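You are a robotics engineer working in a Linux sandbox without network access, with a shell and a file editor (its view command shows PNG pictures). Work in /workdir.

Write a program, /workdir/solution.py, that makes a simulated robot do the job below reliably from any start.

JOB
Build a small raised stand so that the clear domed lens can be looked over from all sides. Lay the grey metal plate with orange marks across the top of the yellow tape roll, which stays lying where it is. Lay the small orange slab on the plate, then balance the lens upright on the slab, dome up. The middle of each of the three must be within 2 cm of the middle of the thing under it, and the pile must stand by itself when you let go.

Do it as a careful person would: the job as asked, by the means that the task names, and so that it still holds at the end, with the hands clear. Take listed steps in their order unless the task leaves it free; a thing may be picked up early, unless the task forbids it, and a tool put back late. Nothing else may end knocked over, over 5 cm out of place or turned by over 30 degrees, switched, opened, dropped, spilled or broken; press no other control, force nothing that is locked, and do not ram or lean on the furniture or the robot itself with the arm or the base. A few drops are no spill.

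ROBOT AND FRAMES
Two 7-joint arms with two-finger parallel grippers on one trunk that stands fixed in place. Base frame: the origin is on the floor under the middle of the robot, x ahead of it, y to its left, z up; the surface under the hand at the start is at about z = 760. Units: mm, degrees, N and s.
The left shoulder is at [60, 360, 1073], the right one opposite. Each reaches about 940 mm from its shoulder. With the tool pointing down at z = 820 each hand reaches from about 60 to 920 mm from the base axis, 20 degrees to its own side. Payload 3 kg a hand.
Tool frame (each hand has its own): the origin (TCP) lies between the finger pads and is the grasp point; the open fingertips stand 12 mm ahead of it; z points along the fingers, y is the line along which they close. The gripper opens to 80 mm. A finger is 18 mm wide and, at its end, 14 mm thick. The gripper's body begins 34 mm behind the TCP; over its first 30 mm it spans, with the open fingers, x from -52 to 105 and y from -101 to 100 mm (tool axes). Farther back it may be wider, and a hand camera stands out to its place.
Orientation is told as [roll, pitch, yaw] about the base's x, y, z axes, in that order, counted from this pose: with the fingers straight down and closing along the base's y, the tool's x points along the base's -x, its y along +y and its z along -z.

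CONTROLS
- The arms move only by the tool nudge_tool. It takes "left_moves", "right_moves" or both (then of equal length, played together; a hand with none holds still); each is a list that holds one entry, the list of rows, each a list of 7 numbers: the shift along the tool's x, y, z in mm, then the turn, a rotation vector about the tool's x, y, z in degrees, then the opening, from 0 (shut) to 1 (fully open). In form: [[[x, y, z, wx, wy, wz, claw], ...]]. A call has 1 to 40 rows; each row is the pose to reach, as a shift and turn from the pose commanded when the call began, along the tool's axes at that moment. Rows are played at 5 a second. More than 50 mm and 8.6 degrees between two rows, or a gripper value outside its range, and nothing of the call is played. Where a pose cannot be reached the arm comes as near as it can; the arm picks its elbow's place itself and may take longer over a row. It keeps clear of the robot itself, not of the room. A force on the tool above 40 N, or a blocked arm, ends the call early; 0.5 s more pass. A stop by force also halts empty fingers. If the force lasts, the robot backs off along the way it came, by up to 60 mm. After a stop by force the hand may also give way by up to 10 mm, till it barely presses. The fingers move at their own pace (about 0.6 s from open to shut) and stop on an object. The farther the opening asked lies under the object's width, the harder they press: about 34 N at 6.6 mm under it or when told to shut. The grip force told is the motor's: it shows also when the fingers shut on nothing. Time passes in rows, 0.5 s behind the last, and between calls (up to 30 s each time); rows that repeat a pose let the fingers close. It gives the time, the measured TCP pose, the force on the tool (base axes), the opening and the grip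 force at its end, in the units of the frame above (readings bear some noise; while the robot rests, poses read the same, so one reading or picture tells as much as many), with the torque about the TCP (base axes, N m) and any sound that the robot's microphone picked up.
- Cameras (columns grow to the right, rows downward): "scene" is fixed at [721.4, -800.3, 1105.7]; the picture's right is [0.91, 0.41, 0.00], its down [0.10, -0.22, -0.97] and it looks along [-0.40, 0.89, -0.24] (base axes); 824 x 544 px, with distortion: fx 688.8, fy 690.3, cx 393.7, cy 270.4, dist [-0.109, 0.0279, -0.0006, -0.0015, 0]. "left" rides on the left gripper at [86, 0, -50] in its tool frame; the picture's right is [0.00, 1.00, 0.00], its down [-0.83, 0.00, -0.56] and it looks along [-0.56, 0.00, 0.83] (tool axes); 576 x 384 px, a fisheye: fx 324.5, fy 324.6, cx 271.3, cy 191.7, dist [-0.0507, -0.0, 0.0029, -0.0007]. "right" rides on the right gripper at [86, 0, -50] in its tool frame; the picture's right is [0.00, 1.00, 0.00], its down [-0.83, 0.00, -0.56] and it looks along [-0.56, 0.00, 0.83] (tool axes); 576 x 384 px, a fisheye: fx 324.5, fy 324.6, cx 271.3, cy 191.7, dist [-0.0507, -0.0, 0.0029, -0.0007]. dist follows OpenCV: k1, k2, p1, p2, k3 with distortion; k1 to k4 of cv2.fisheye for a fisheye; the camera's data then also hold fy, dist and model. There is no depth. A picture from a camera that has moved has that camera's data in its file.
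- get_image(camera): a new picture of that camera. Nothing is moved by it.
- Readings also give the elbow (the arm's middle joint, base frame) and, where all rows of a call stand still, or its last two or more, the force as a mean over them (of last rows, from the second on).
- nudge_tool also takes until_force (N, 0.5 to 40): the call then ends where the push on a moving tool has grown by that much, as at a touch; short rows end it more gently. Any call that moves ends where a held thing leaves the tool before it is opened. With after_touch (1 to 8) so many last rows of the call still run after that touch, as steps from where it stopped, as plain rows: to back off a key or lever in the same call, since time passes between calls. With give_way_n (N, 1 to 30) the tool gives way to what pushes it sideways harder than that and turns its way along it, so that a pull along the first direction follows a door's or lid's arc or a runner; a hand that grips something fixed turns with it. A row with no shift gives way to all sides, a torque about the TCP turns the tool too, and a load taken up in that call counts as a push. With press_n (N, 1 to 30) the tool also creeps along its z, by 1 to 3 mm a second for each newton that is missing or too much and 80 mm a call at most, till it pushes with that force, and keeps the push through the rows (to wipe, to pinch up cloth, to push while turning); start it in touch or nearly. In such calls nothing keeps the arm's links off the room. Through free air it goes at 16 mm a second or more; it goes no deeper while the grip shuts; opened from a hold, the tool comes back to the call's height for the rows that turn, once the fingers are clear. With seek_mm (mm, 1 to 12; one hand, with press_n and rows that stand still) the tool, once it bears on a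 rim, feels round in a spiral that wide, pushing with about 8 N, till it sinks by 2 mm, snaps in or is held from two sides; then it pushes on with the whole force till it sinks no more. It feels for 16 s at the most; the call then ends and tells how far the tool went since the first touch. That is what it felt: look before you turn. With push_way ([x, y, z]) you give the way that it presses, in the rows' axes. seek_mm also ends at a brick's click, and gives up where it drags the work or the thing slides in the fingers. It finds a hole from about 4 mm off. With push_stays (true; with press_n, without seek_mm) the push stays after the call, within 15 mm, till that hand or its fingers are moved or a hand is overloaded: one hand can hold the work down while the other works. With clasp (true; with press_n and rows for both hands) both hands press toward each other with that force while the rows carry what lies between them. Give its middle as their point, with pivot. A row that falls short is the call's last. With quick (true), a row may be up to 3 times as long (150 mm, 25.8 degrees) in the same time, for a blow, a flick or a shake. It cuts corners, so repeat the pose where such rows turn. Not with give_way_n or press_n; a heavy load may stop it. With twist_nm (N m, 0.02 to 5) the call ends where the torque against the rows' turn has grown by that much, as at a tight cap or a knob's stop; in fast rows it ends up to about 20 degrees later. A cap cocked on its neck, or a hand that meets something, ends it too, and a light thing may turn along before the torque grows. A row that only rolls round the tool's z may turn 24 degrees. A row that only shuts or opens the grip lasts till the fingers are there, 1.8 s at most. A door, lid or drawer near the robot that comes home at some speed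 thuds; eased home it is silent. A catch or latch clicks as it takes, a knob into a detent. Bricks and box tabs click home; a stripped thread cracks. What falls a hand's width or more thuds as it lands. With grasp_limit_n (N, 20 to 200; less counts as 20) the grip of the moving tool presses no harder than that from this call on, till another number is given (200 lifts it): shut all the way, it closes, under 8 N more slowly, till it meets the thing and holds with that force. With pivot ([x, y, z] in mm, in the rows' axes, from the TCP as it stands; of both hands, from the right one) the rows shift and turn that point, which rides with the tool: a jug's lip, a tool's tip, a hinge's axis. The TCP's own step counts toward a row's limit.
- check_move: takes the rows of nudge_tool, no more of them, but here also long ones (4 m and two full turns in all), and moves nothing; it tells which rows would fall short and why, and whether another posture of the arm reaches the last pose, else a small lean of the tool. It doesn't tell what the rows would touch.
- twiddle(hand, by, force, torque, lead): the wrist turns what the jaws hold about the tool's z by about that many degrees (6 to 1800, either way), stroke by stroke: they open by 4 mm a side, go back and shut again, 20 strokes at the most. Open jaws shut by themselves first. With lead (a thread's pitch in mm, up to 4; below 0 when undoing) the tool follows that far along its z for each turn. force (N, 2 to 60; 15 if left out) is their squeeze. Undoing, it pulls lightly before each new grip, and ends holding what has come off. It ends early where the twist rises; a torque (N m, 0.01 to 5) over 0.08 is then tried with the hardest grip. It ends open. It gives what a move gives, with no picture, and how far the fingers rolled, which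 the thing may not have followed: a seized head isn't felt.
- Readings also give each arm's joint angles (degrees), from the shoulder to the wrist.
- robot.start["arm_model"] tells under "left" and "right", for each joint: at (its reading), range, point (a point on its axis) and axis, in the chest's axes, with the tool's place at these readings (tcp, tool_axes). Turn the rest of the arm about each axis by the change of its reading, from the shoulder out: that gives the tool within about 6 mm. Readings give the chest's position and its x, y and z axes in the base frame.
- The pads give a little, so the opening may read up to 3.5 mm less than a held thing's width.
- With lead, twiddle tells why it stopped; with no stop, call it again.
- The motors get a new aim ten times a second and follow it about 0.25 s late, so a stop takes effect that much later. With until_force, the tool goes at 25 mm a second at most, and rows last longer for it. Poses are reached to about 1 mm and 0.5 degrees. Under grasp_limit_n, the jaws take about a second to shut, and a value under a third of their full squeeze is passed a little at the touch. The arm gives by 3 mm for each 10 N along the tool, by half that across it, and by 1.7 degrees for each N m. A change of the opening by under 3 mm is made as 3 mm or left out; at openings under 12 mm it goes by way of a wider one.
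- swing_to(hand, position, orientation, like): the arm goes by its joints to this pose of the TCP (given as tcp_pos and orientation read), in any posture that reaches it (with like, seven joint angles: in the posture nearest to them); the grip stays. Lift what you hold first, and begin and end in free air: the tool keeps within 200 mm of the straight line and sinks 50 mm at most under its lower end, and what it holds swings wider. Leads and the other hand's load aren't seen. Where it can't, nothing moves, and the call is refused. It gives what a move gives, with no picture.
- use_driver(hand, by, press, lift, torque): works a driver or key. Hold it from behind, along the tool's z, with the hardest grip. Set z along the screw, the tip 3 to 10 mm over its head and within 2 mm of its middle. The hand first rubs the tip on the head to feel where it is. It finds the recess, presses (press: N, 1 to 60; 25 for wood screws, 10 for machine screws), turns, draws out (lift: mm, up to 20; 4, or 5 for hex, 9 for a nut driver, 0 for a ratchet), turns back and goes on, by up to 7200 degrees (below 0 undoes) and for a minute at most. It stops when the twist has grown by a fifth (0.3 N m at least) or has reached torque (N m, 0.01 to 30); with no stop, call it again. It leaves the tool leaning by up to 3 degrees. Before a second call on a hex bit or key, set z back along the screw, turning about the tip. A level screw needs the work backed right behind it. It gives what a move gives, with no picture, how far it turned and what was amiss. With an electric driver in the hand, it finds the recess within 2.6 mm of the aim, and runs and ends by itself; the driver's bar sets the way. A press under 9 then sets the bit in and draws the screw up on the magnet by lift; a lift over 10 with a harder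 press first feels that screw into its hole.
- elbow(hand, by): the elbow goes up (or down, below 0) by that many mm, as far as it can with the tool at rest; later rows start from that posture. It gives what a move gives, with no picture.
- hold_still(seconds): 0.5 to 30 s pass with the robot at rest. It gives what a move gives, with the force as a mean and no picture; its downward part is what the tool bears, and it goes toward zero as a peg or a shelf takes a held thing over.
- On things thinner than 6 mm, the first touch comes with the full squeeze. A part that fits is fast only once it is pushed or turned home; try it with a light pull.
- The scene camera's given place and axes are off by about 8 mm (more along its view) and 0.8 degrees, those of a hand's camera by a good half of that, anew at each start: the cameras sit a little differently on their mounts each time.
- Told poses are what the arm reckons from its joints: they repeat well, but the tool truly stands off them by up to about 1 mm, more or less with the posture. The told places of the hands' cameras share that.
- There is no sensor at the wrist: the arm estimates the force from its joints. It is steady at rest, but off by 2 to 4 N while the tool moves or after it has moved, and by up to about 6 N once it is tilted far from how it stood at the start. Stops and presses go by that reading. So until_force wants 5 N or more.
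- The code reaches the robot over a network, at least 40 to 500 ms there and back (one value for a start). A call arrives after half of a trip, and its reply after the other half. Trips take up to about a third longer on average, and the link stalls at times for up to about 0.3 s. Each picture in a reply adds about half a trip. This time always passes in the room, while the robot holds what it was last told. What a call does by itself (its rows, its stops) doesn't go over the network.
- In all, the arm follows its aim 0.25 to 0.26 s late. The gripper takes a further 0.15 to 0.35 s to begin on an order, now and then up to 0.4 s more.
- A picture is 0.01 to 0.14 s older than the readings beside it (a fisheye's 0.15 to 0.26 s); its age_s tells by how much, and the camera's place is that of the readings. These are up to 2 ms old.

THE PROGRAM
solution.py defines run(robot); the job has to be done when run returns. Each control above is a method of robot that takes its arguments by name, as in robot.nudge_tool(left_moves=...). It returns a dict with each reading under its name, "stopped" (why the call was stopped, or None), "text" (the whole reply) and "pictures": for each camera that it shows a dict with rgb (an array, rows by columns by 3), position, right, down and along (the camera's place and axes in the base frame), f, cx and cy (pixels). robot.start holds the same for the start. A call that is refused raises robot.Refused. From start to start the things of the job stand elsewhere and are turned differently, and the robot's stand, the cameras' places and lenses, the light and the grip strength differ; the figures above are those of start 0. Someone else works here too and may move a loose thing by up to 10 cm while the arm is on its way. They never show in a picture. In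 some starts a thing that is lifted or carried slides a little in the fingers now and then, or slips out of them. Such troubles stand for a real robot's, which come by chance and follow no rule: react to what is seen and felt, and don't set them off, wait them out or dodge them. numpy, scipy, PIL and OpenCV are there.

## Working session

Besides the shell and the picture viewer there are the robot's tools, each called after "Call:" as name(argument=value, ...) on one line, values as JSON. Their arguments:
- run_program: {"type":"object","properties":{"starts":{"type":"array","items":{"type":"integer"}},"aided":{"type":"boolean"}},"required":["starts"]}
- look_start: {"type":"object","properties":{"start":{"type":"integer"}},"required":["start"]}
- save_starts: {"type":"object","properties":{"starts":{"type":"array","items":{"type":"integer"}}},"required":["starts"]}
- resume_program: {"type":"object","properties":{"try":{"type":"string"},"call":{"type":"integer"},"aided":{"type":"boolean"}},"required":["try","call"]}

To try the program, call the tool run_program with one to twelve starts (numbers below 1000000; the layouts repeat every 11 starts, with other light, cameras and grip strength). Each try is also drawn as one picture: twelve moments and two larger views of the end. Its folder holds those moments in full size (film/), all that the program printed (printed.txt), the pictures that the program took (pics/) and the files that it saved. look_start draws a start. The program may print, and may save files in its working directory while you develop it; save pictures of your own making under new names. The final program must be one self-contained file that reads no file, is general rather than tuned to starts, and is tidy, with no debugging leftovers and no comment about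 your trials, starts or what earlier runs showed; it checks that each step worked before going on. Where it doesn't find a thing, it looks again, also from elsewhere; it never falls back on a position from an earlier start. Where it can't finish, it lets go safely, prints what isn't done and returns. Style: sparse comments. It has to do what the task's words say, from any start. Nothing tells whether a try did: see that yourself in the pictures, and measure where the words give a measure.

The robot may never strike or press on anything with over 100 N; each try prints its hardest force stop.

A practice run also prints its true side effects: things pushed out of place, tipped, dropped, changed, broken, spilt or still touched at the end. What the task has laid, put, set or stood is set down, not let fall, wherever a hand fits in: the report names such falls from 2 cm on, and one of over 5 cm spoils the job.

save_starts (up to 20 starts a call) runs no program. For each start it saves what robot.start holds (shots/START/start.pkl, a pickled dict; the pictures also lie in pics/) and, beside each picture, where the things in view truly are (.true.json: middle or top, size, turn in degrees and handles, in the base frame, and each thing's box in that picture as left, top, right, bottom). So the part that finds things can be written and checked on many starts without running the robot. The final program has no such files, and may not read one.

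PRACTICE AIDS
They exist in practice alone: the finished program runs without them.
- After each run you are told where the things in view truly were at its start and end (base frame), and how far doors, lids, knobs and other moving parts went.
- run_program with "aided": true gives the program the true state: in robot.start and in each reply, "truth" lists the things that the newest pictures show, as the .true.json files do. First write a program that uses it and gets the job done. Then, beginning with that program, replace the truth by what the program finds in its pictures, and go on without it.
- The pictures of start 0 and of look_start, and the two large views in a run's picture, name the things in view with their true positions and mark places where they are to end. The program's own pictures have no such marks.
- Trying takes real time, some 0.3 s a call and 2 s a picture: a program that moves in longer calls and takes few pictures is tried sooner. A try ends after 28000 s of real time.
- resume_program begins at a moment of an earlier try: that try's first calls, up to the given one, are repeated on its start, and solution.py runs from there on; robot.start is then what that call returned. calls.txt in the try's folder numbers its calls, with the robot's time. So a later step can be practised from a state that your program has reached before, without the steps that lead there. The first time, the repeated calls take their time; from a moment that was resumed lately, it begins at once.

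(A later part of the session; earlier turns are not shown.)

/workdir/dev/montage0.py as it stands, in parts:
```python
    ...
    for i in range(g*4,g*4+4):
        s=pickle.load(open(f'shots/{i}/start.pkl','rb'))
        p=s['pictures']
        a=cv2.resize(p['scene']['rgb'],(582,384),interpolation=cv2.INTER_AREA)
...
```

View /workdir/view/m0.png

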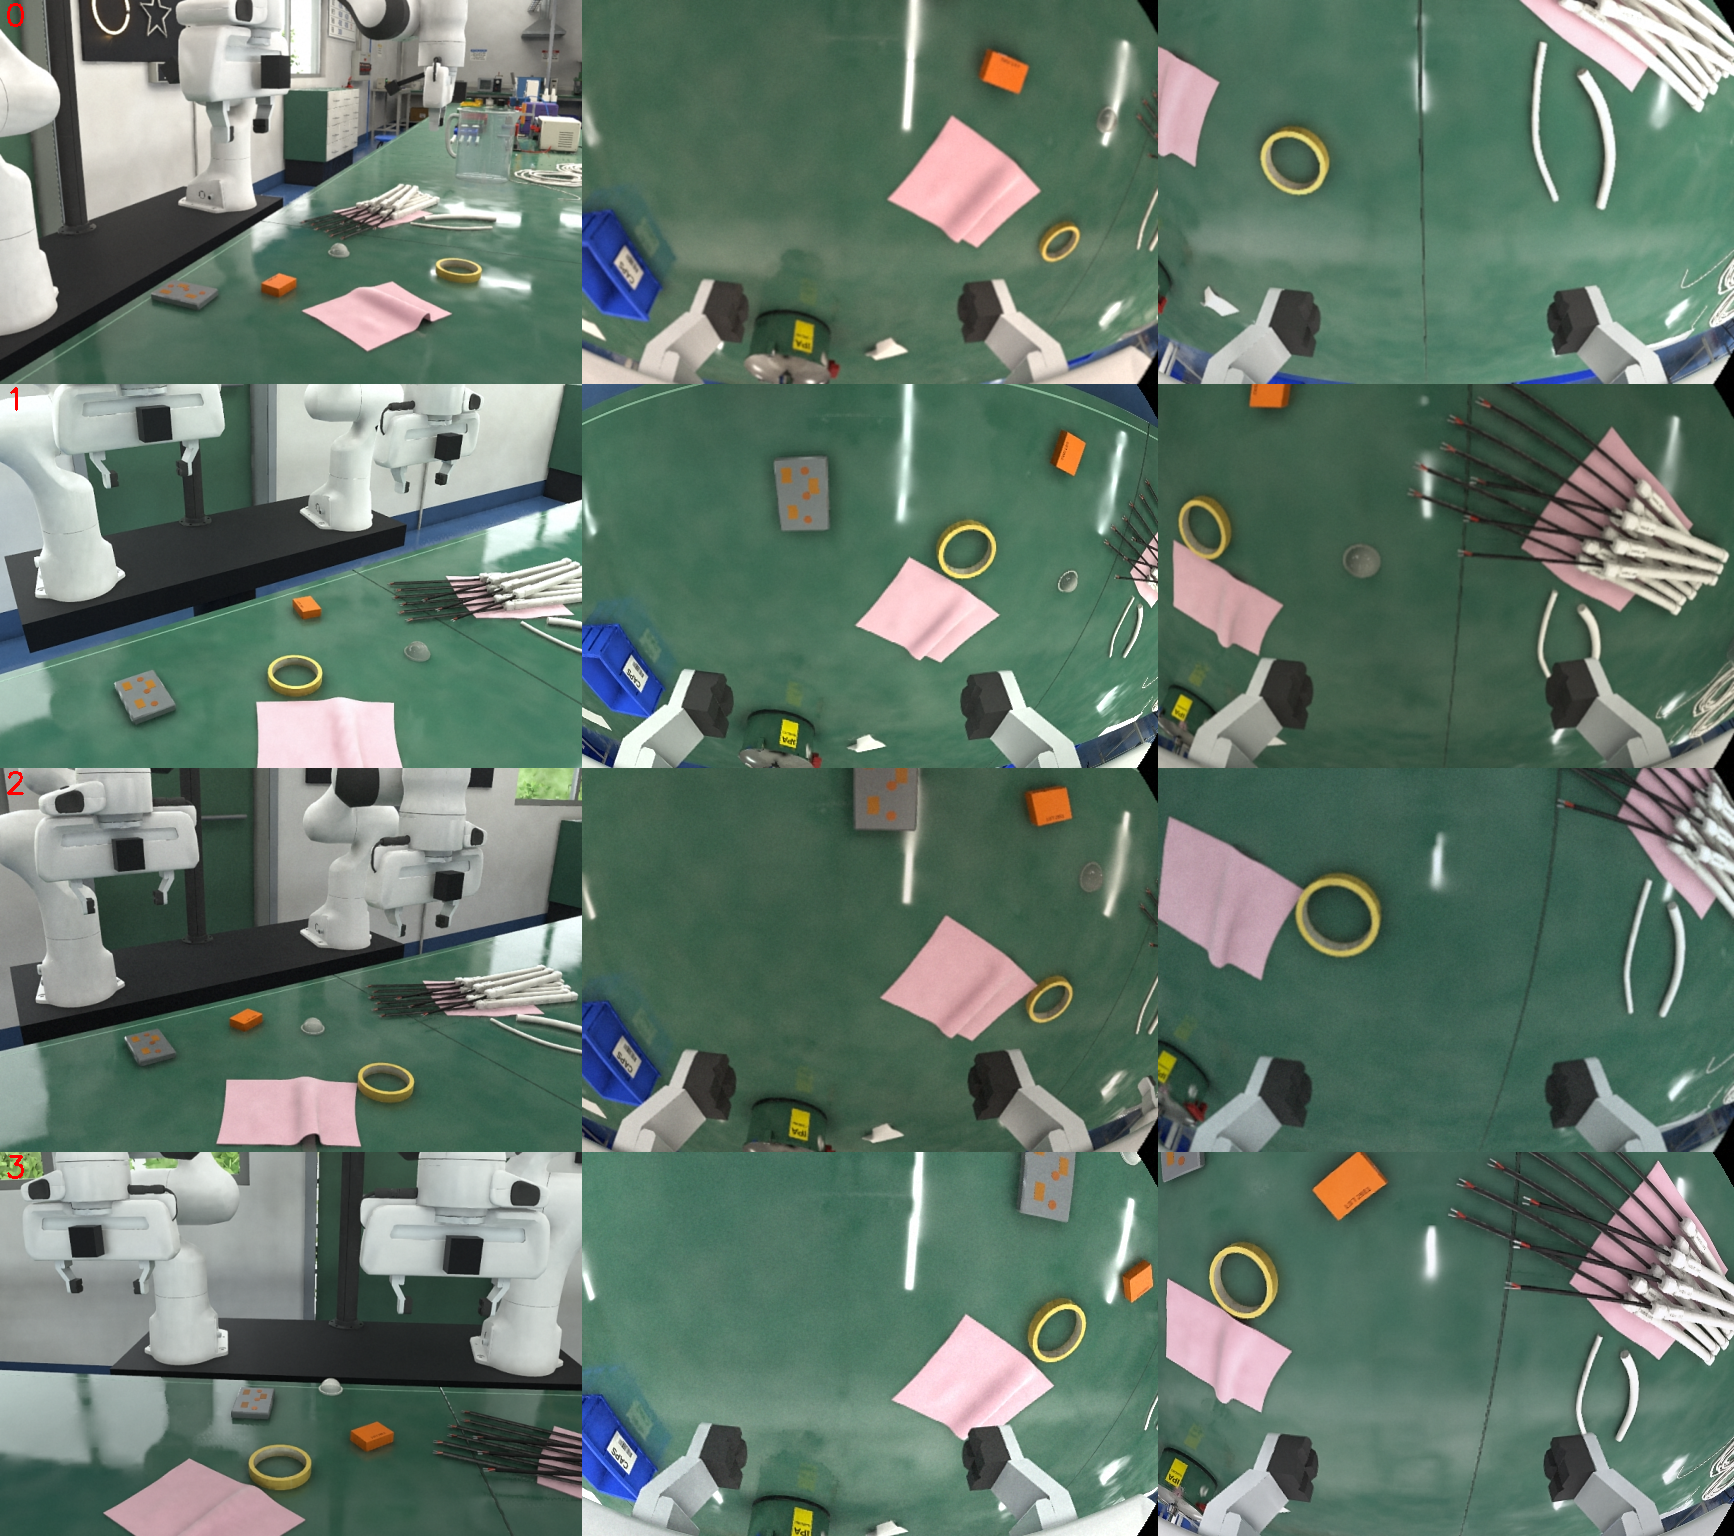

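View /workdir/view/m1.png

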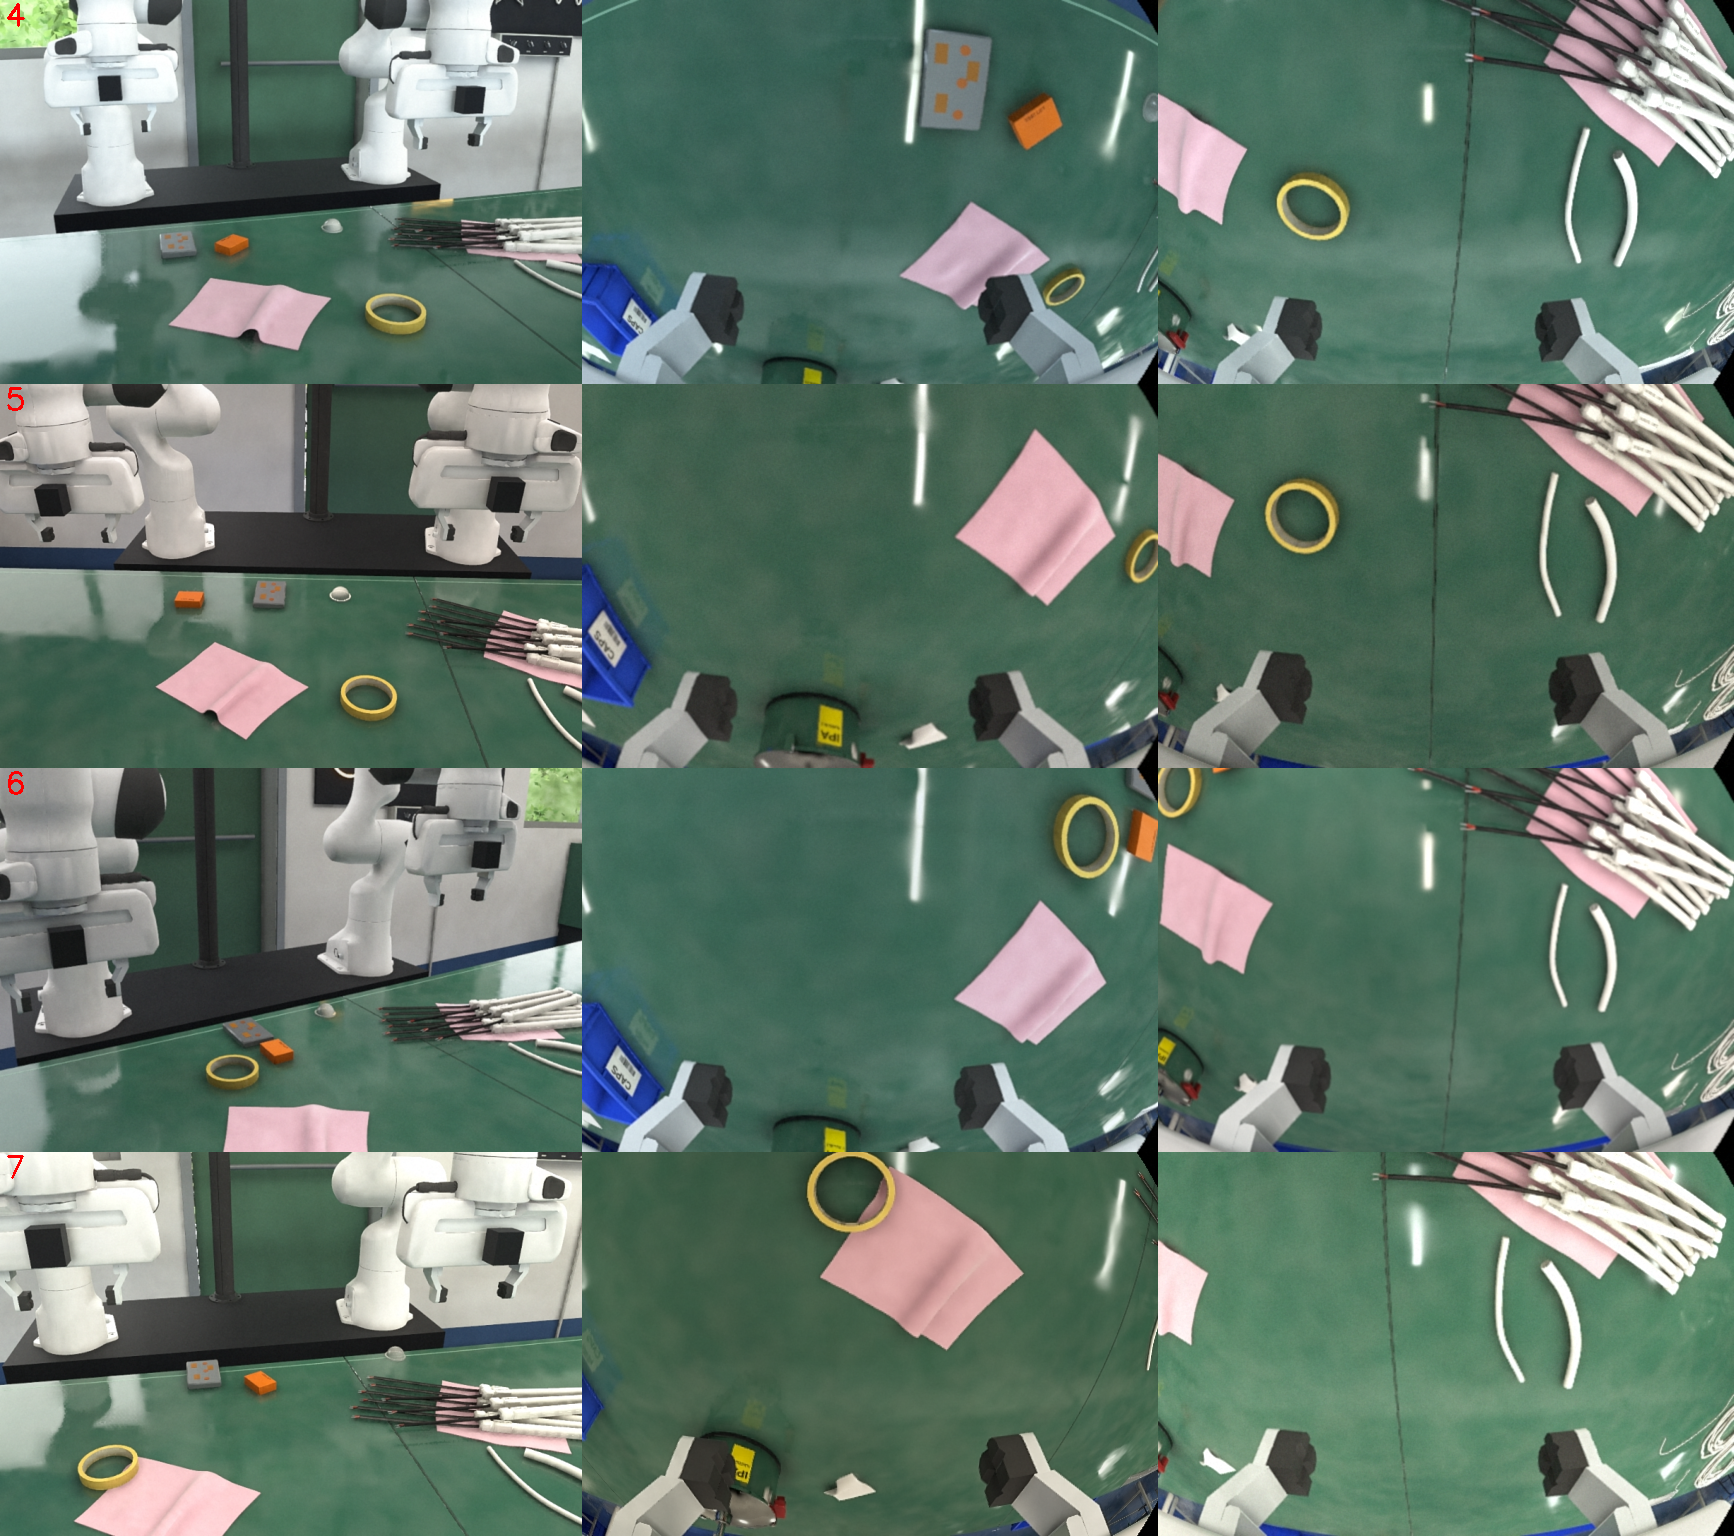

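View /workdir/view/m2.png

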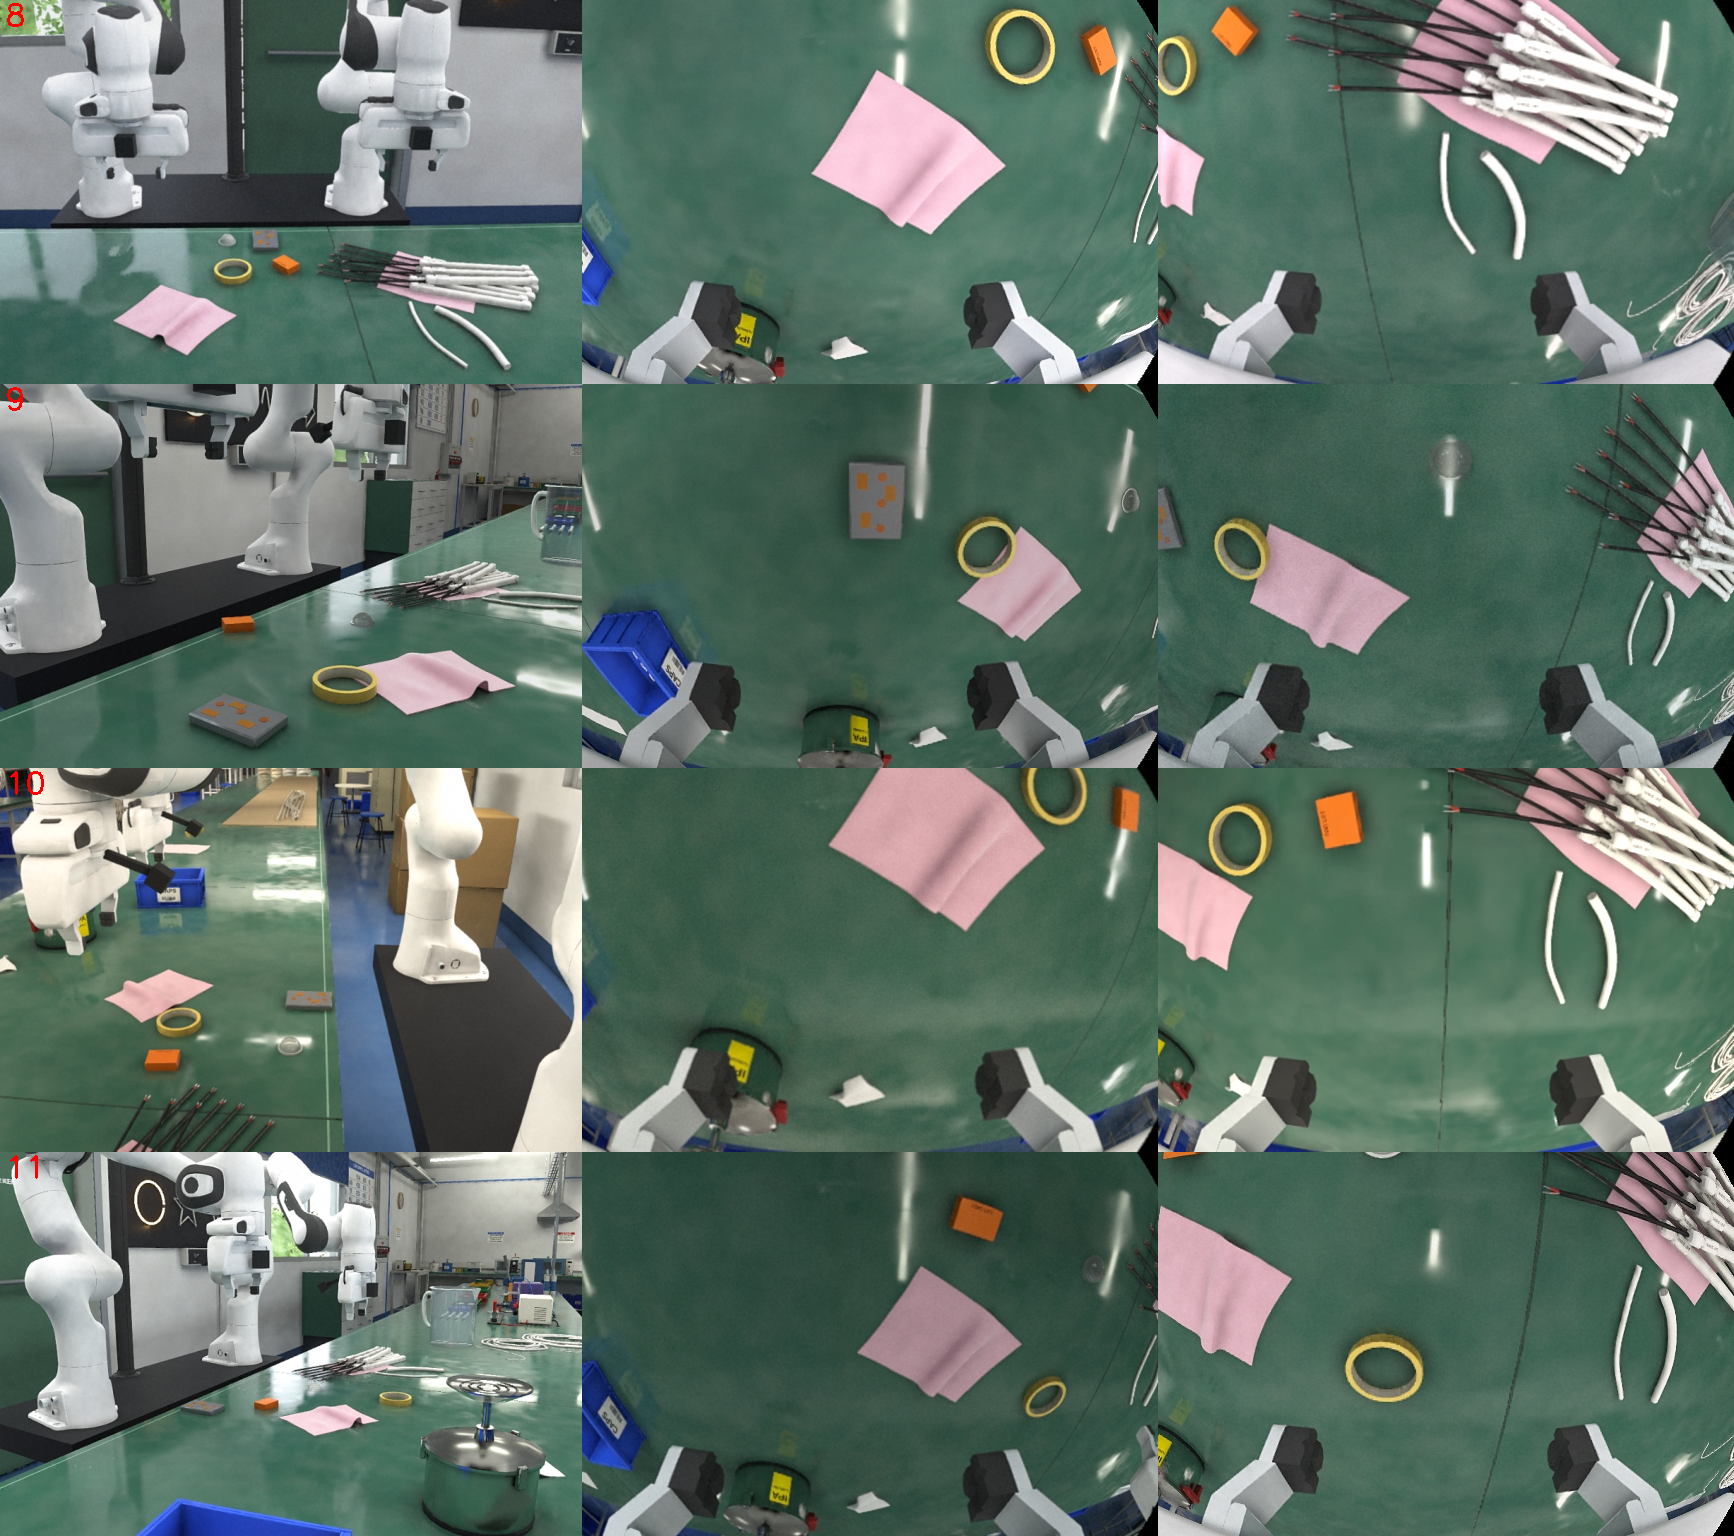

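```bash
cd /workdir; cat > dev/crops.py <<'E'
import pickle, numpy as np, cv2, json, sys
name=sys.argv[1]
tiles=[]
for i in range(20):
    s=pickle.load(open(f'shots/{i}/start.pkl','rb'))
    for c in ['scene','left','right']:
        t=json.load(open(f'shots/{i}/pics/000_{c}.true.json'))['things']
        for o in t:
            if o['name']==name:
                b=o['box']; im=s['pictures'][c]['rgb']
                cx,cy=(b[0]+b[2])/2,(b[1]+b[3])/2; r=max(b[2]-b[0],b[3]-b[1])*0.8
                if cx<10 or cy<10 or cx>im.shape[1]-10: continue
                M=np.array([[80/r,0,80-cx*80/r],[0,80/r,80-cy*80/r]])
                tl=cv2.warpAffine(im,M,(160,160),flags=cv2.INTER_CUBIC)
                cv2.putText(tl,f'{i}{c[0]}',(2,14),0,0.5,(255,0,0),1)
                tiles.append(tl)
while len(tiles)%8: tiles.append(np.zeros((160,160,3),np.uint8))
cv2.imwrite('view/crops.png',np.vstack([np.hstack(tiles[k:k+8]) for k in range(0,len(tiles),8)])[...,::-1])
E
python3 dev/crops.py "spot lens"
```

```text
Traceback (most recent call last):
  File "/workdir/dev/crops.py", line 10, in <module>
    b=o['box']; im=s['pictures'][c]['rgb']
      ~^^^^^^^
KeyError: 'box'
```

View /workdir/view/crops.png

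```text
The path /workdir/view/crops.png does not exist. Please provide a valid path.
```

```bash
cd /workdir; sed -i "s/if o\['name'\]==name:/if o['name']==name and 'box' in o:/" dev/crops.py; python3 dev/crops.py "spot lens"
```

```text
(no output)
```

View /workdir/view/crops.png

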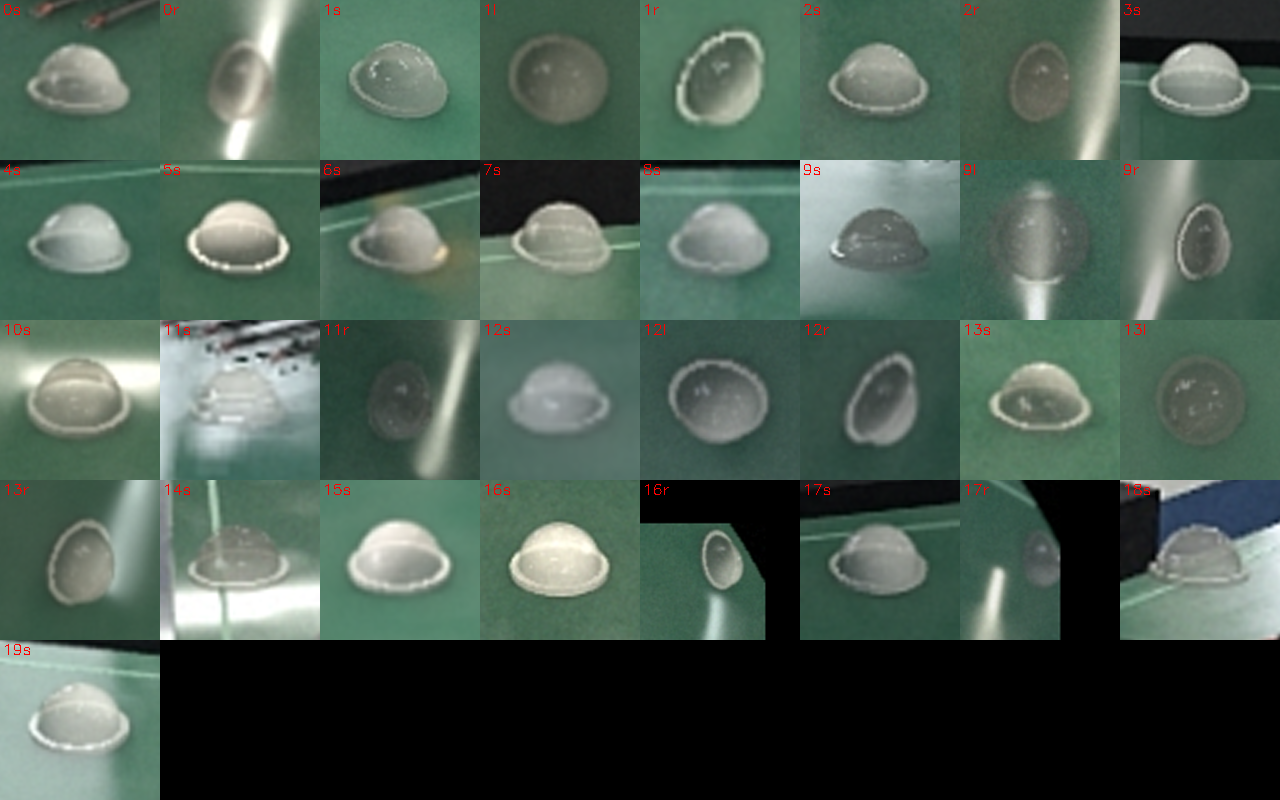

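```bash
cd /workdir; cat > dev/exp1.py <<'E'
import numpy as np, pickle
from scipy.spatial.transform import Rotation as Rot
R0=np.diag([-1.,1.,-1.])
def axes(rpy): return Rot.from_euler('xyz',rpy,degrees=True).as_matrix()@R0
class B:
    def __init__(s,robot): s.r=robot; s.last=robot.start; s.grip={'left':1.,'right':1.}; s.log=[]; s.truth={}; s.note(robot.start,'start')
    def note(s,rep,tag):
        s.last={**s.last,**rep}
        t=rep.get('truth')
        if t:
            for o in (t['things'] if isinstance(t,dict) else t): s.truth[o['name']]=o
        s.log.append((tag,{k:v for k,v in rep.items()}))
        print(tag,'t',rep.get('t'),'stopped',rep.get('stopped'),'pics',list((rep.get('pictures') or {}).keys()))
    def go(s,h,p,rpy,grip=None,step=45,tag='',**kw):
        p0=np.array(s.last[h+'_tcp_pos']); Ra=axes(s.last[h+'_orientation'])
        d=Ra.T@(np.array(p,float)-p0); w=np.degrees(Rot.from_matrix(Ra.T@axes(rpy)).as_rotvec())
        n=int(max(1,np.ceil(np.linalg.norm(d)/step),np.ceil(np.linalg.norm(w)/8)))
        if grip is not None: s.grip[h]=grip
        rows=[[*(d*k/n),*(w*k/n),s.grip[h]] for k in range(1,n+1)]
        rows=[[float(v) for v in r] for r in rows]
        rep=s.r.nudge_tool(**{h+'_moves':[rows]},**kw); s.note(rep,tag)
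        print('    aim',np.round(p,1),np.round(rpy,1),'got',rep[h+'_tcp_pos'],rep[h+'_orientation'],'F',rep[h+'_wrist_force'],'w',rep[h+'_grip_width'],rep[h+'_grip_force'])
        return rep
    def claw(s,h,g,tag='',**kw):
        s.grip[h]=g
        rep=s.r.nudge_tool(**{h+'_moves':[[[0,0,0,0,0,0,g]]*2]},**kw); s.note(rep,tag)
        print('    claw',g,'got',rep[h+'_tcp_pos'],'F',rep[h+'_wrist_force'],'w',rep[h+'_grip_width'],rep[h+'_grip_force'])
        return rep
def wrap(a,m=180): return (a+m/2)%m-m/2
def run(robot):
    b=B(robot)
    print(type(robot.start['truth']), str(robot.start['truth'])[:300])
    T=b.truth
    r=b.go('left',[450,450,1050],[0,0,0],tag='park'); print(r['text']); print(r.keys())
    r=robot.get_image(camera='right'); print(r['text']); print(r.keys())
    print(robot.check_move(right_moves=[[[0,600,200,0,0,0,1],[-600,600,200,0,0,0,1]]]))
    h='right'
    b.go(h,[400,-100,1100],[0,30,0],tag='survey')
    top=774; yaw_p=0
    for name,height,under in [('solder fixture',12,'tape roll'),('cured test slab',16,'solder fixture'),('spot lens',21,'cured test slab')]:
        o=T[name]; x,y,_=o['centre']; yaw=wrap(o['yaw']) if name!='spot lens' else 0
        b.go(h,[x,y,900],[0,0,yaw],1.0,tag='over')
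        o=T[name]; x,y,_=o['centre']
        b.go(h,[x,y,830],[0,0,yaw],tag='near')
        b.go(h,[x,y,780],[0,0,yaw],tag='low')
        if name=='spot lens':
            r=b.go(h,[x,y,765],[0,0,yaw],tag='touch',step=2,until_force=5); print(r['text'])
            z=r[h+'_tcp_pos'][2]
            b.go(h,[x,y,z+1.5],[0,0,yaw],tag='up')
        else: b.go(h,[x,y,775],[0,0,yaw],tag='down')
        r=b.claw(h,0,tag='shut',grasp_limit_n=20); print(r['text']); print(T[name])
        zg=r[h+'_tcp_pos'][2]
        b.go(h,[x,y,zg+top-760+20],[0,0,yaw],tag='lift',step=15); print(T[name])
        ux,uy,_=T[under]['centre']
        b.go(h,[ux,uy,zg+top-760+20],[0,0,0],tag='carry',step=30); print(T[name])
        r=b.go(h,[ux,uy,zg+top-760-4],[0,0,0],tag='set',step=2,until_force=5); print(r['text']); print(T[name])
        b.claw(h,1.0,tag='open')
        b.go(h,[ux,uy,900],[0,0,0],tag='up'); print(T[name])
        top+=height
    pickle.dump(b.log,open('log.pkl','wb'))
E
cp dev/exp1.py solution.py
```

```text
(no output)
```

Call:
run_program(starts=[0], aided=true)

```text
start 0: the program ran to its end; ended at 69 s after 35 calls; force stops 0; side effects: none; picture: runs/002_start0/film.png
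truly, at the start (base frame, mm): solder fixture middle [300.0, -220.0, 766.0], turned 180.0 degrees; tape roll middle [694.0, 58.0, 767.0], turned 102.0 degrees; cured test slab middle [424.0, -130.0, 768.0], turned -102.0 degrees; spot lens middle [466.0, 68.0, 770.0], turned 22.0 degrees; neon offcut middle [661.0, 327.0, 763.0]; neon offcut middle [671.0, 406.0, 766.0]; neon strip middle [524.0, 349.0, 769.0], turned -111.0 degrees; wiping cloth middle [486.0, 389.0, 761.0], its own corners [[461.0, 520.0, 761.0], [363.0, 349.0, 761.0], [508.0, 263.0, 761.0], [606.0, 434.0, 761.0]], 100% lying open; neon strip middle [502.0, 353.0, 769.0], turned -112.0 degrees; wiping cloth middle [594.0, -141.0, 763.0], its own corners [[591.0, -26.0, 761.0], [486.0, -186.0, 761.0], [604.0, -255.0, 761.0], [697.0, -107.0, 761.0]], 95% lying open; neon strip middle [521.0, 397.0, 784.0], turned -94.0 degrees; neon strip middle [487.0, 376.0, 769.0], turned -113.0 degrees; neon strip middle [491.0, 400.0, 784.0], turned -97.0 degrees; neon strip middle [465.0, 381.0, 769.0], turned -115.0 degrees; neon strip middle [462.0, 403.0, 784.0], turned -99.0 degrees; neon strip middle [450.0, 404.0, 769.0], turned -116.0 degrees
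truly, at the end (base frame, mm): solder fixture middle [693.0, 58.0, 780.0], turned -180.0 degrees; tape roll middle [694.0, 58.0, 767.0], turned 102.0 degrees; cured test slab middle [693.0, 59.0, 794.0], turned 180.0 degrees; spot lens middle [466.0, 63.0, 770.0], turned 16.0 degrees; wiping cloth middle [594.0, -141.0, 763.0], its own corners [[591.0, -26.0, 761.0], [486.0, -186.0, 761.0], [604.0, -255.0, 761.0], [697.0, -107.0, 761.0]], 95% lying open; neon strip middle [462.0, 403.0, 784.0], turned -99.0 degrees; neon strip middle [491.0, 400.0, 784.0], turned -97.0 degrees; neon strip middle [521.0, 397.0, 784.0], turned -94.0 degrees; neon strip middle [427.0, 409.0, 769.0], turned -117.0 degrees; neon strip middle [450.0, 404.0, 769.0], turned -116.0 degrees; neon strip middle [465.0, 381.0, 769.0], turned -115.0 degrees; neon strip middle [487.0, 376.0, 769.0], turned -113.0 degrees; neon strip middle [502.0, 353.0, 769.0], turned -112.0 degrees; wiping cloth middle [486.0, 389.0, 761.0], its own corners [[461.0, 520.0, 761.0], [363.0, 349.0, 761.0], [508.0, 263.0, 761.0], [606.0, 434.0, 761.0]], 100% lying open; neon strip middle [524.0, 349.0, 769.0], turned -111.0 degrees; neon offcut middle [661.0, 327.0, 763.0]
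e': 'spot lens', 'centre': [465.0, 68.0, 771.0], 'size': [42.0, 42.0, 21.0], 'yaw': 15.0, 'tilt': 0, 'foot_top_z': [760.0, 781.0]}
lift t 60.0 stopped stopped in row 5 (right hand): the held thing left the tool; the commanded pose is now the measured one pics []
    aim [466.   68.  836.2] [0 0 0] got [466.0, 67.4, 834.1] [0.2, 0.0, 0.2] F [-1.1, -0.3, -1.1] w 34.5 0.1
{'name': 'spot lens', 'centre': [466.0, 63.0, 770.0], 'size': [42.0, 42.0, 21.0], 'yaw': 16.0, 'tilt': 0, 'foot_top_z': [760.0, 781.0]}
carry t 62.3 stopped None pics []
    aim [692.   58.  836.2] [0 0 0] got [691.9, 58.5, 835.9] [0.1, 0.2, 0.3] F [-1.3, -0.6, 0.7] w 0.0 13.0
{'name': 'spot lens', 'centre': [466.0, 63.0, 770.0], 'size': [42.0, 42.0, 21.0], 'yaw': 16.0, 'tilt': 0, 'foot_top_z': [760.0, 781.0]}
set t 65.8 stopped stopped in row 12 (right hand): the force on the tool changed by as much as was asked; the commanded pose now lies on the row's line, as far along as the tool got pics []
    aim [692.   58.  812.2] [0 0 0] got [692.0, 57.8, 814.3] [0.2, 0.0, -0.2] F [-0.2, 0.2, 2.6] w 0.0 13.2
t: 65.8
left_tcp_pos: [450.8, 449.2, 1049.9]
left_orientation: [0.0, 0.0, 0.0]
left_wrist_force: [-0.4, -0.1, 0.4]
left_torque: [-0.01, 0.09, 0.06]
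left_grip_width: 80.0
left_grip_force: 0.2
left_joint angles: [-3.5, -24.6, -9.0, 146.9, -4.4, 57.4, -9.3]
left_elbow: [1.9, 369.0, 1394.0]
right_tcp_pos: [692.0, 57.8, 814.3]
right_orientation: [0.2, 0.0, -0.2]
right_wrist_force: [-0.2, 0.2, 2.6]
right_torque: [-0.07, -0.1, 0.0]
right_grip_width: 0.0
right_grip_force: 13.2
right_joint angles: [-114.2, -73.4, 123.2, 65.6, 59.5, 68.9, 11.2]
right_elbow: [252.9, -100.0, 1119.9]
right joints allow a turn about the tool's z of: [110.0, -230.0]
chest position: [-0.0, 0.0, 1072.9]
chest axes: [[1.0, 0.0, 0.0], [0.0, 1.0, 0.0], [0.0, 0.0, 1.0]]
stopped in row 12 (right hand): the force on the tool changed by as much as was asked; the commanded pose now lies on the row's line, as far along as the tool got
{'name': 'spot lens', 'centre': [466.0, 63.0, 770.0], 'size': [42.0, 42.0, 21.0], 'yaw': 16.0, 'tilt': 0, 'foot_top_z': [760.0, 781.0]}
open t 67.6 stopped None pics []
    claw 1.0 got [692.2, 57.4, 814.6] F [-0.5, -0.6, 1.9] w 80.0 0.0
up t 68.8 stopped None pics []
    aim [692.  58. 900.] [0 0 0] got [692.8, 57.3, 899.7] [0.2, 0.2, -0.2] F [-0.3, 0.3, 0.0] w 80.0 0.0
{'name': 'spot lens', 'centre': [466.0, 63.0, 770.0], 'size': [42.0, 42.0, 21.0], 'yaw': 16.0, 'tilt': 0, 'foot_top_z': [760.0, 781.0]}
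```

```bash
cd /workdir; ls -R runs/002_start0 | head -40; grep -v -E "^(left_|right_j|right_e|chest|right_tor|right_ori)" runs/002_start0/printed.txt | cut -c1-260 | head -130
```

```text
runs/002_start0:
calls.txt
film
film.png
log.pkl
pics
printed.txt
solution.py

runs/002_start0/film:
00_0s.png
01_5s.png
02_11s.png
03_17s.png
04_24s.png
05_30s.png
06_45s.png
07_50s.png
08_56s.png
09_62s.png
10_68s.png
11_69s.png

runs/002_start0/pics:
000_left.json
000_left.png
000_right.json
000_right.png
000_scene.json
000_scene.png
002_right.json
002_right.png
start t 0.0 stopped None pics ['scene', 'right', 'left']
<class 'list'> [{'name': 'solder fixture', 'centre': [300.0, -220.0, 766.0], 'size': [90.0, 60.0, 12.0], 'yaw': 180.0, 'tilt': 0, 'foot_top_z': [760.0, 772.0]}, {'name': 'tape roll', 'centre': [694.0, 58.0, 767.0], 'size': [80.0, 76.0, 14.0], 'yaw': 102.0, 'ti
park t 2.9 stopped None pics []
    aim [ 450  450 1050] [0 0 0] got [451.2, 449.8, 1049.6] [0.0, 0.0, 0.0] F [0.3, 0.5, 0.2] w 80.0 0.0
t: 2.9
right_tcp_pos: [453.4, -300.7, 1045.5]
right_wrist_force: [-0.2, 0.0, 0.3]
right_grip_width: 80.0
right_grip_force: 0.1
left joints allow a turn about the tool's z of: [240.0, -180.0]
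dict_keys(['stopped', 'text', 't', 'left_tcp_pos', 'left_orientation', 'left_wrist_force', 'left_torque', 'left_grip_width', 'left_grip_force', 'left_joint angles', 'left_elbow', 'right_tcp_pos', 'right_orientation', 'right_wrist_force', 'right_torque', 'right
taken
dict_keys(['stopped', 'text', 'taken', 'truth', 'pictures'])
{'stopped': None, 'text': 'right hand would fall short: row 2 (row 2: the arm is stretched; short by 527.0 mm and 0.0 degrees; no clear posture reaches the last pose from here)', 'right hand would fall short': 'row 2 (row 2: the arm is stretched; short by 527.
survey t 5.3 stopped None pics []
    aim [ 400 -100 1100] [ 0 30  0] got [400.0, -100.4, 1100.2] [-0.1, 30.0, 0.0] F [-1.3, -2.9, 2.1] w 80.0 0.1
over t 8.1 stopped None pics []
    aim [ 300. -220.  900.] [0. 0. 0.] got [299.5, -219.7, 899.2] [0.4, 0.2, -0.1] F [-0.3, -0.3, 1.0] w 80.0 0.1
near t 9.3 stopped None pics []
    aim [ 300. -220.  830.] [0. 0. 0.] got [299.9, -219.6, 831.3] [-0.7, -0.1, 0.0] F [-1.2, -0.5, 0.9] w 80.0 0.0
low t 11.5 stopped None pics []
    aim [ 300. -220.  780.] [0. 0. 0.] got [300.3, -219.9, 779.2] [0.2, 0.0, 0.0] F [-0.3, -0.4, 2.6] w 80.0 0.0
down t 12.5 stopped None pics []
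    aim [ 300. -220.  775.] [0. 0. 0.] got [300.2, -220.1, 775.1] [0.2, 0.0, 0.0] F [-0.7, -0.3, 2.9] w 80.0 0.1
shut t 14.7 stopped None pics []
    claw 0 got [300.1, -220.0, 775.1] F [-0.9, -0.2, 2.8] w 59.8 21.6
t: 14.7
right_tcp_pos: [300.1, -220.0, 775.1]
right_wrist_force: [-0.9, -0.2, 2.8]
right_mean force: [-0.81, -0.36, 3.19]
right_grip_width: 59.8
right_grip_force: 21.6
right joints allow a turn about the tool's z of: [150.0, -180.0]
{'name': 'solder fixture', 'centre': [300.0, -220.0, 766.0], 'size': [90.0, 60.0, 12.0], 'yaw': 180.0, 'tilt': 0, 'foot_top_z': [760.0, 772.0]}
lift t 17.1 stopped None pics []
    aim [ 300.  -220.   809.1] [0. 0. 0.] got [300.0, -220.0, 809.1] [0.1, 0.0, 0.0] F [-1.1, -0.4, -2.3] w 59.8 20.9
{'name': 'solder fixture', 'centre': [300.0, -220.0, 800.0], 'size': [90.0, 60.0, 12.0], 'yaw': 180.0, 'tilt': 0, 'foot_top_z': [794.0, 806.0]}
carry t 21.3 stopped None pics []
    aim [694.   58.  809.1] [0 0 0] got [693.3, 59.0, 808.7] [0.0, -0.1, 0.0] F [-1.5, -0.8, -1.1] w 59.8 21.5
{'name': 'solder fixture', 'centre': [693.0, 59.0, 799.0], 'size': [90.0, 60.0, 12.0], 'yaw': -180.0, 'tilt': 0, 'foot_top_z': [793.0, 806.0]}
set t 24.4 stopped stopped in row 12 (right hand): the force on the tool changed by as much as was asked; the commanded pose now lies on the row's line, as far along as the tool got pics []
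    aim [694.   58.  785.1] [0 0 0] got [693.9, 57.9, 789.4] [0.0, -0.2, 0.0] F [-0.1, 0.5, -0.7] w 59.8 21.4
t: 24.4
right_tcp_pos: [693.9, 57.9, 789.4]
right_wrist_force: [-0.1, 0.5, -0.7]
right_grip_width: 59.8
right_grip_force: 21.4
right joints allow a turn about the tool's z of: [110.0, -230.0]
stopped in row 12 (right hand): the force on the tool changed by as much as was asked; the commanded pose now lies on the row's line, as far along as the tool got
{'name': 'solder fixture', 'centre': [693.0, 58.0, 780.0], 'size': [90.0, 60.0, 12.0], 'yaw': -180.0, 'tilt': 0, 'foot_top_z': [774.0, 787.0]}
open t 26.0 stopped None pics []
    claw 1.0 got [693.9, 57.9, 789.4] F [-0.1, 0.5, 1.0] w 79.8 0.1
up t 27.4 stopped None pics []
    aim [694.  58. 900.] [0 0 0] got [694.9, 57.9, 899.9] [-0.1, 0.1, 0.1] F [-1.2, 0.4, 0.4] w 79.8 0.1
{'name': 'solder fixture', 'centre': [693.0, 58.0, 780.0], 'size': [90.0, 60.0, 12.0], 'yaw': -180.0, 'tilt': 0, 'foot_top_z': [774.0, 786.0]}
over t 30.1 stopped None pics []
    aim [ 424. -130.  900.] [ 0.  0. 78.] got [423.2, -130.1, 900.0] [0.1, -0.1, 78.1] F [0.6, 0.6, 1.1] w 79.8 0.0
near t 31.4 stopped None pics []
    aim [ 424. -130.  830.] [ 0.  0. 78.] got [424.9, -130.0, 830.5] [0.1, 0.1, 78.0] F [-0.8, -0.5, 1.7] w 79.8 0.1
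low t 32.7 stopped None pics []
    aim [ 424. -130.  780.] [ 0.  0. 78.] got [423.7, -130.4, 779.9] [0.1, 0.1, 78.0] F [-0.7, -0.2, 1.3] w 79.8 0.1
down t 33.7 stopped None pics []
    aim [ 424. -130.  775.] [ 0.  0. 78.] got [424.4, -129.3, 775.5] [0.1, 0.1, 78.0] F [-1.5, -0.6, 1.3] w 79.8 0.0
shut t 36.7 stopped None pics []
    claw 0 got [423.9, -129.4, 775.5] F [-1.1, -0.4, 1.2] w 33.3 18.7
t: 36.7
right_tcp_pos: [423.9, -129.4, 775.5]
right_wrist_force: [-1.1, -0.4, 1.2]
right_mean force: [-1.15, -0.34, 1.31]
right_grip_width: 33.3
right_grip_force: 18.7
right joints allow a turn about the tool's z of: [210.0, -140.0]
{'name': 'cured test slab', 'centre': [424.0, -130.0, 768.0], 'size': [50.0, 36.0, 16.0], 'yaw': -102.0, 'tilt': 0, 'foot_top_z': [760.0, 776.0]}
lift t 38.3 stopped None pics []
    aim [ 424.  -130.   821.5] [ 0.  0. 78.] got [424.0, -130.2, 821.1] [-0.1, 0.4, 78.0] F [-0.4, -0.6, -0.2] w 33.3 18.5
{'name': 'cured test slab', 'centre': [424.0, -131.0, 814.0], 'size': [50.0, 36.0, 16.0], 'yaw': -102.0, 'tilt': 1, 'foot_top_z': [805.0, 822.0]}
carry t 41.3 stopped None pics []
    aim [693.   58.  821.5] [0 0 0] got [692.5, 58.2, 821.6] [0.4, 0.2, -0.1] F [-1.6, -1.0, 0.3] w 33.3 18.0
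{'name': 'cured test slab', 'centre': [692.0, 58.0, 814.0], 'size': [50.0, 36.0, 16.0], 'yaw': 180.0, 'tilt': 1, 'foot_top_z': [806.0, 823.0]}
set t 44.8 stopped stopped in row 13 (right hand): the force on the tool changed by as much as was asked; the commanded pose now lies on the row's line, as far along as the tool got pics []
    aim [693.   58.  797.5] [0 0 0] got [695.0, 57.2, 802.3] [-0.1, -0.1, 0.0] F [-0.3, -0.1, 2.0] w 33.1 18.0
t: 44.8
right_tcp_pos: [695.0, 57.2, 802.3]
right_wrist_force: [-0.3, -0.1, 2.0]
right_grip_width: 33.1
right_grip_force: 18.0
right joints allow a turn about the tool's z of: [110.0, -230.0]
stopped in row 13 (right hand): the force on the tool changed by as much as was asked; the commanded pose now lies on the row's line, as far along as the tool got
{'name': 'cured test slab', 'centre': [694.0, 57.0, 794.0], 'size': [50.0, 36.0, 16.0], 'yaw': 180.0, 'tilt': 0, 'foot_top_z': [786.0, 802.0]}
open t 46.8 stopped None pics []
    claw 1.0 got [693.5, 57.9, 802.5] F [0.1, -0.7, 0.6] w 80.0 0.0
up t 48.2 stopped None pics []
    aim [693.  58. 900.] [0 0 0] got [693.1, 58.0, 899.9] [-0.1, -0.2, 0.0] F [-0.3, -0.1, -0.4] w 80.0 0.1
{'name': 'cured test slab', 'centre': [692.0, 58.0, 794.0], 'size': [50.0, 36.0, 16.0], 'yaw': 180.0, 'tilt': 0, 'foot_top_z': [786.0, 802.0]}
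over t 50.1 stopped None pics []
    aim [466.  68. 900.] [0 0 0] got [466.5, 66.9, 900.1] [0.2, 0.0, -0.1] F [0.4, 0.0, 0.4] w 80.0 0.0
near t 51.3 stopped None pics []
    aim [466.  68. 830.] [0 0 0] got [465.3, 68.5, 830.4] [0.1, 0.2, -0.1] F [-1.5, -0.6, 1.9] w 80.0 0.1
low t 52.5 stopped None pics []
    aim [466.  68. 780.] [0 0 0] got [466.1, 67.1, 780.3] [-0.3, 0.0, 0.4] F [0.1, 0.0, 0.7] w 80.0 0.1
touch t 54.5 stopped stopped in row 6 (right hand): the force on the tool changed by as much as was asked; the commanded pose now lies on the row's line, as far along as the tool got pics []
    aim [466.  68. 765.] [0 0 0] got [465.9, 68.1, 772.7] [-0.4, -0.1, 0.2] F [-0.6, 0.3, 0.8] w 80.0 0.0
t: 54.5
right_tcp_pos: [465.9, 68.1, 772.7]
right_wrist_force: [-0.6, 0.3, 0.8]
right_grip_width: 80.0
right_grip_force: 0.0
right joints allow a turn about the tool's z of: [110.0, -240.0]
stopped in row 6 (right hand): the force on the tool changed by as much as was asked; the commanded pose now lies on the row's line, as far along as the tool got
up t 55.5 stopped None pics []
    aim [466.   68.  774.2] [0 0 0] got [466.3, 67.7, 774.2] [0.1, 0.1, -0.3] F [-0.9, 0.3, -0.8] w 80.0 0.1
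shut t 58.3 stopped None pics []
    claw 0 got [466.2, 67.7, 774.2] F [-0.9, 0.3, -0.8] w 39.8 17.7
t: 58.3
right_tcp_pos: [466.2, 67.7, 774.2]
right_wrist_force: [-0.9, 0.3, -0.8]
right_mean force: [-0.91, 0.33, -0.82]
right_grip_width: 39.8
right_grip_force: 17.7
right joints allow a turn about the tool's z of: [110.0, -240.0]
{'name': 'spot lens', 'centre': [465.0, 68.0, 771.0], 'size': [42.0, 42.0, 21.0], 'yaw': 15.0, 'tilt': 0, 'foot_top_z': [760.0, 781.0]}
lift t 60.0 stopped stopped in row 5 (right hand): the held thing left the tool; the commanded pose is now the measured one pics []
    aim [466.   68.  836.2] [0 0 0] got [466.0, 67.4, 834.1] [0.2, 0.0, 0.2] F [-1.1, -0.3, -1.1] w 34.5 0.1
{'name': 'spot lens', 'centre': [466.0, 63.0, 770.0], 'size': [42.0, 42.0, 21.0], 'yaw': 16.0, 'tilt': 0, 'foot_top_z': [760.0, 781.0]}
carry t 62.3 stopped None pics []
    aim [692.   58.  836.2] [0 0 0] got [691.9, 58.5, 835.9] [0.1, 0.2, 0.3] F [-1.3, -0.6, 0.7] w 0.0 13.0
{'name': 'spot lens', 'centre': [466.0, 63.0, 770.0], 'size': [42.0, 42.0, 21.0], 'yaw': 16.0, 'tilt': 0, 'foot_top_z': [760.0, 781.0]}
set t 65.8 stopped stopped in row 12 (right hand): the force on the tool changed by as much as was asked; the commanded pose now lies on the row's line, as far along as the tool got pics []
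    aim [692.   58.  812.2] [0 0 0] got [692.0, 57.8, 814.3] [0.2, 0.0, -0.2] F [-0.2, 0.2, 2.6] w 0.0 13.2
t: 65.8
```

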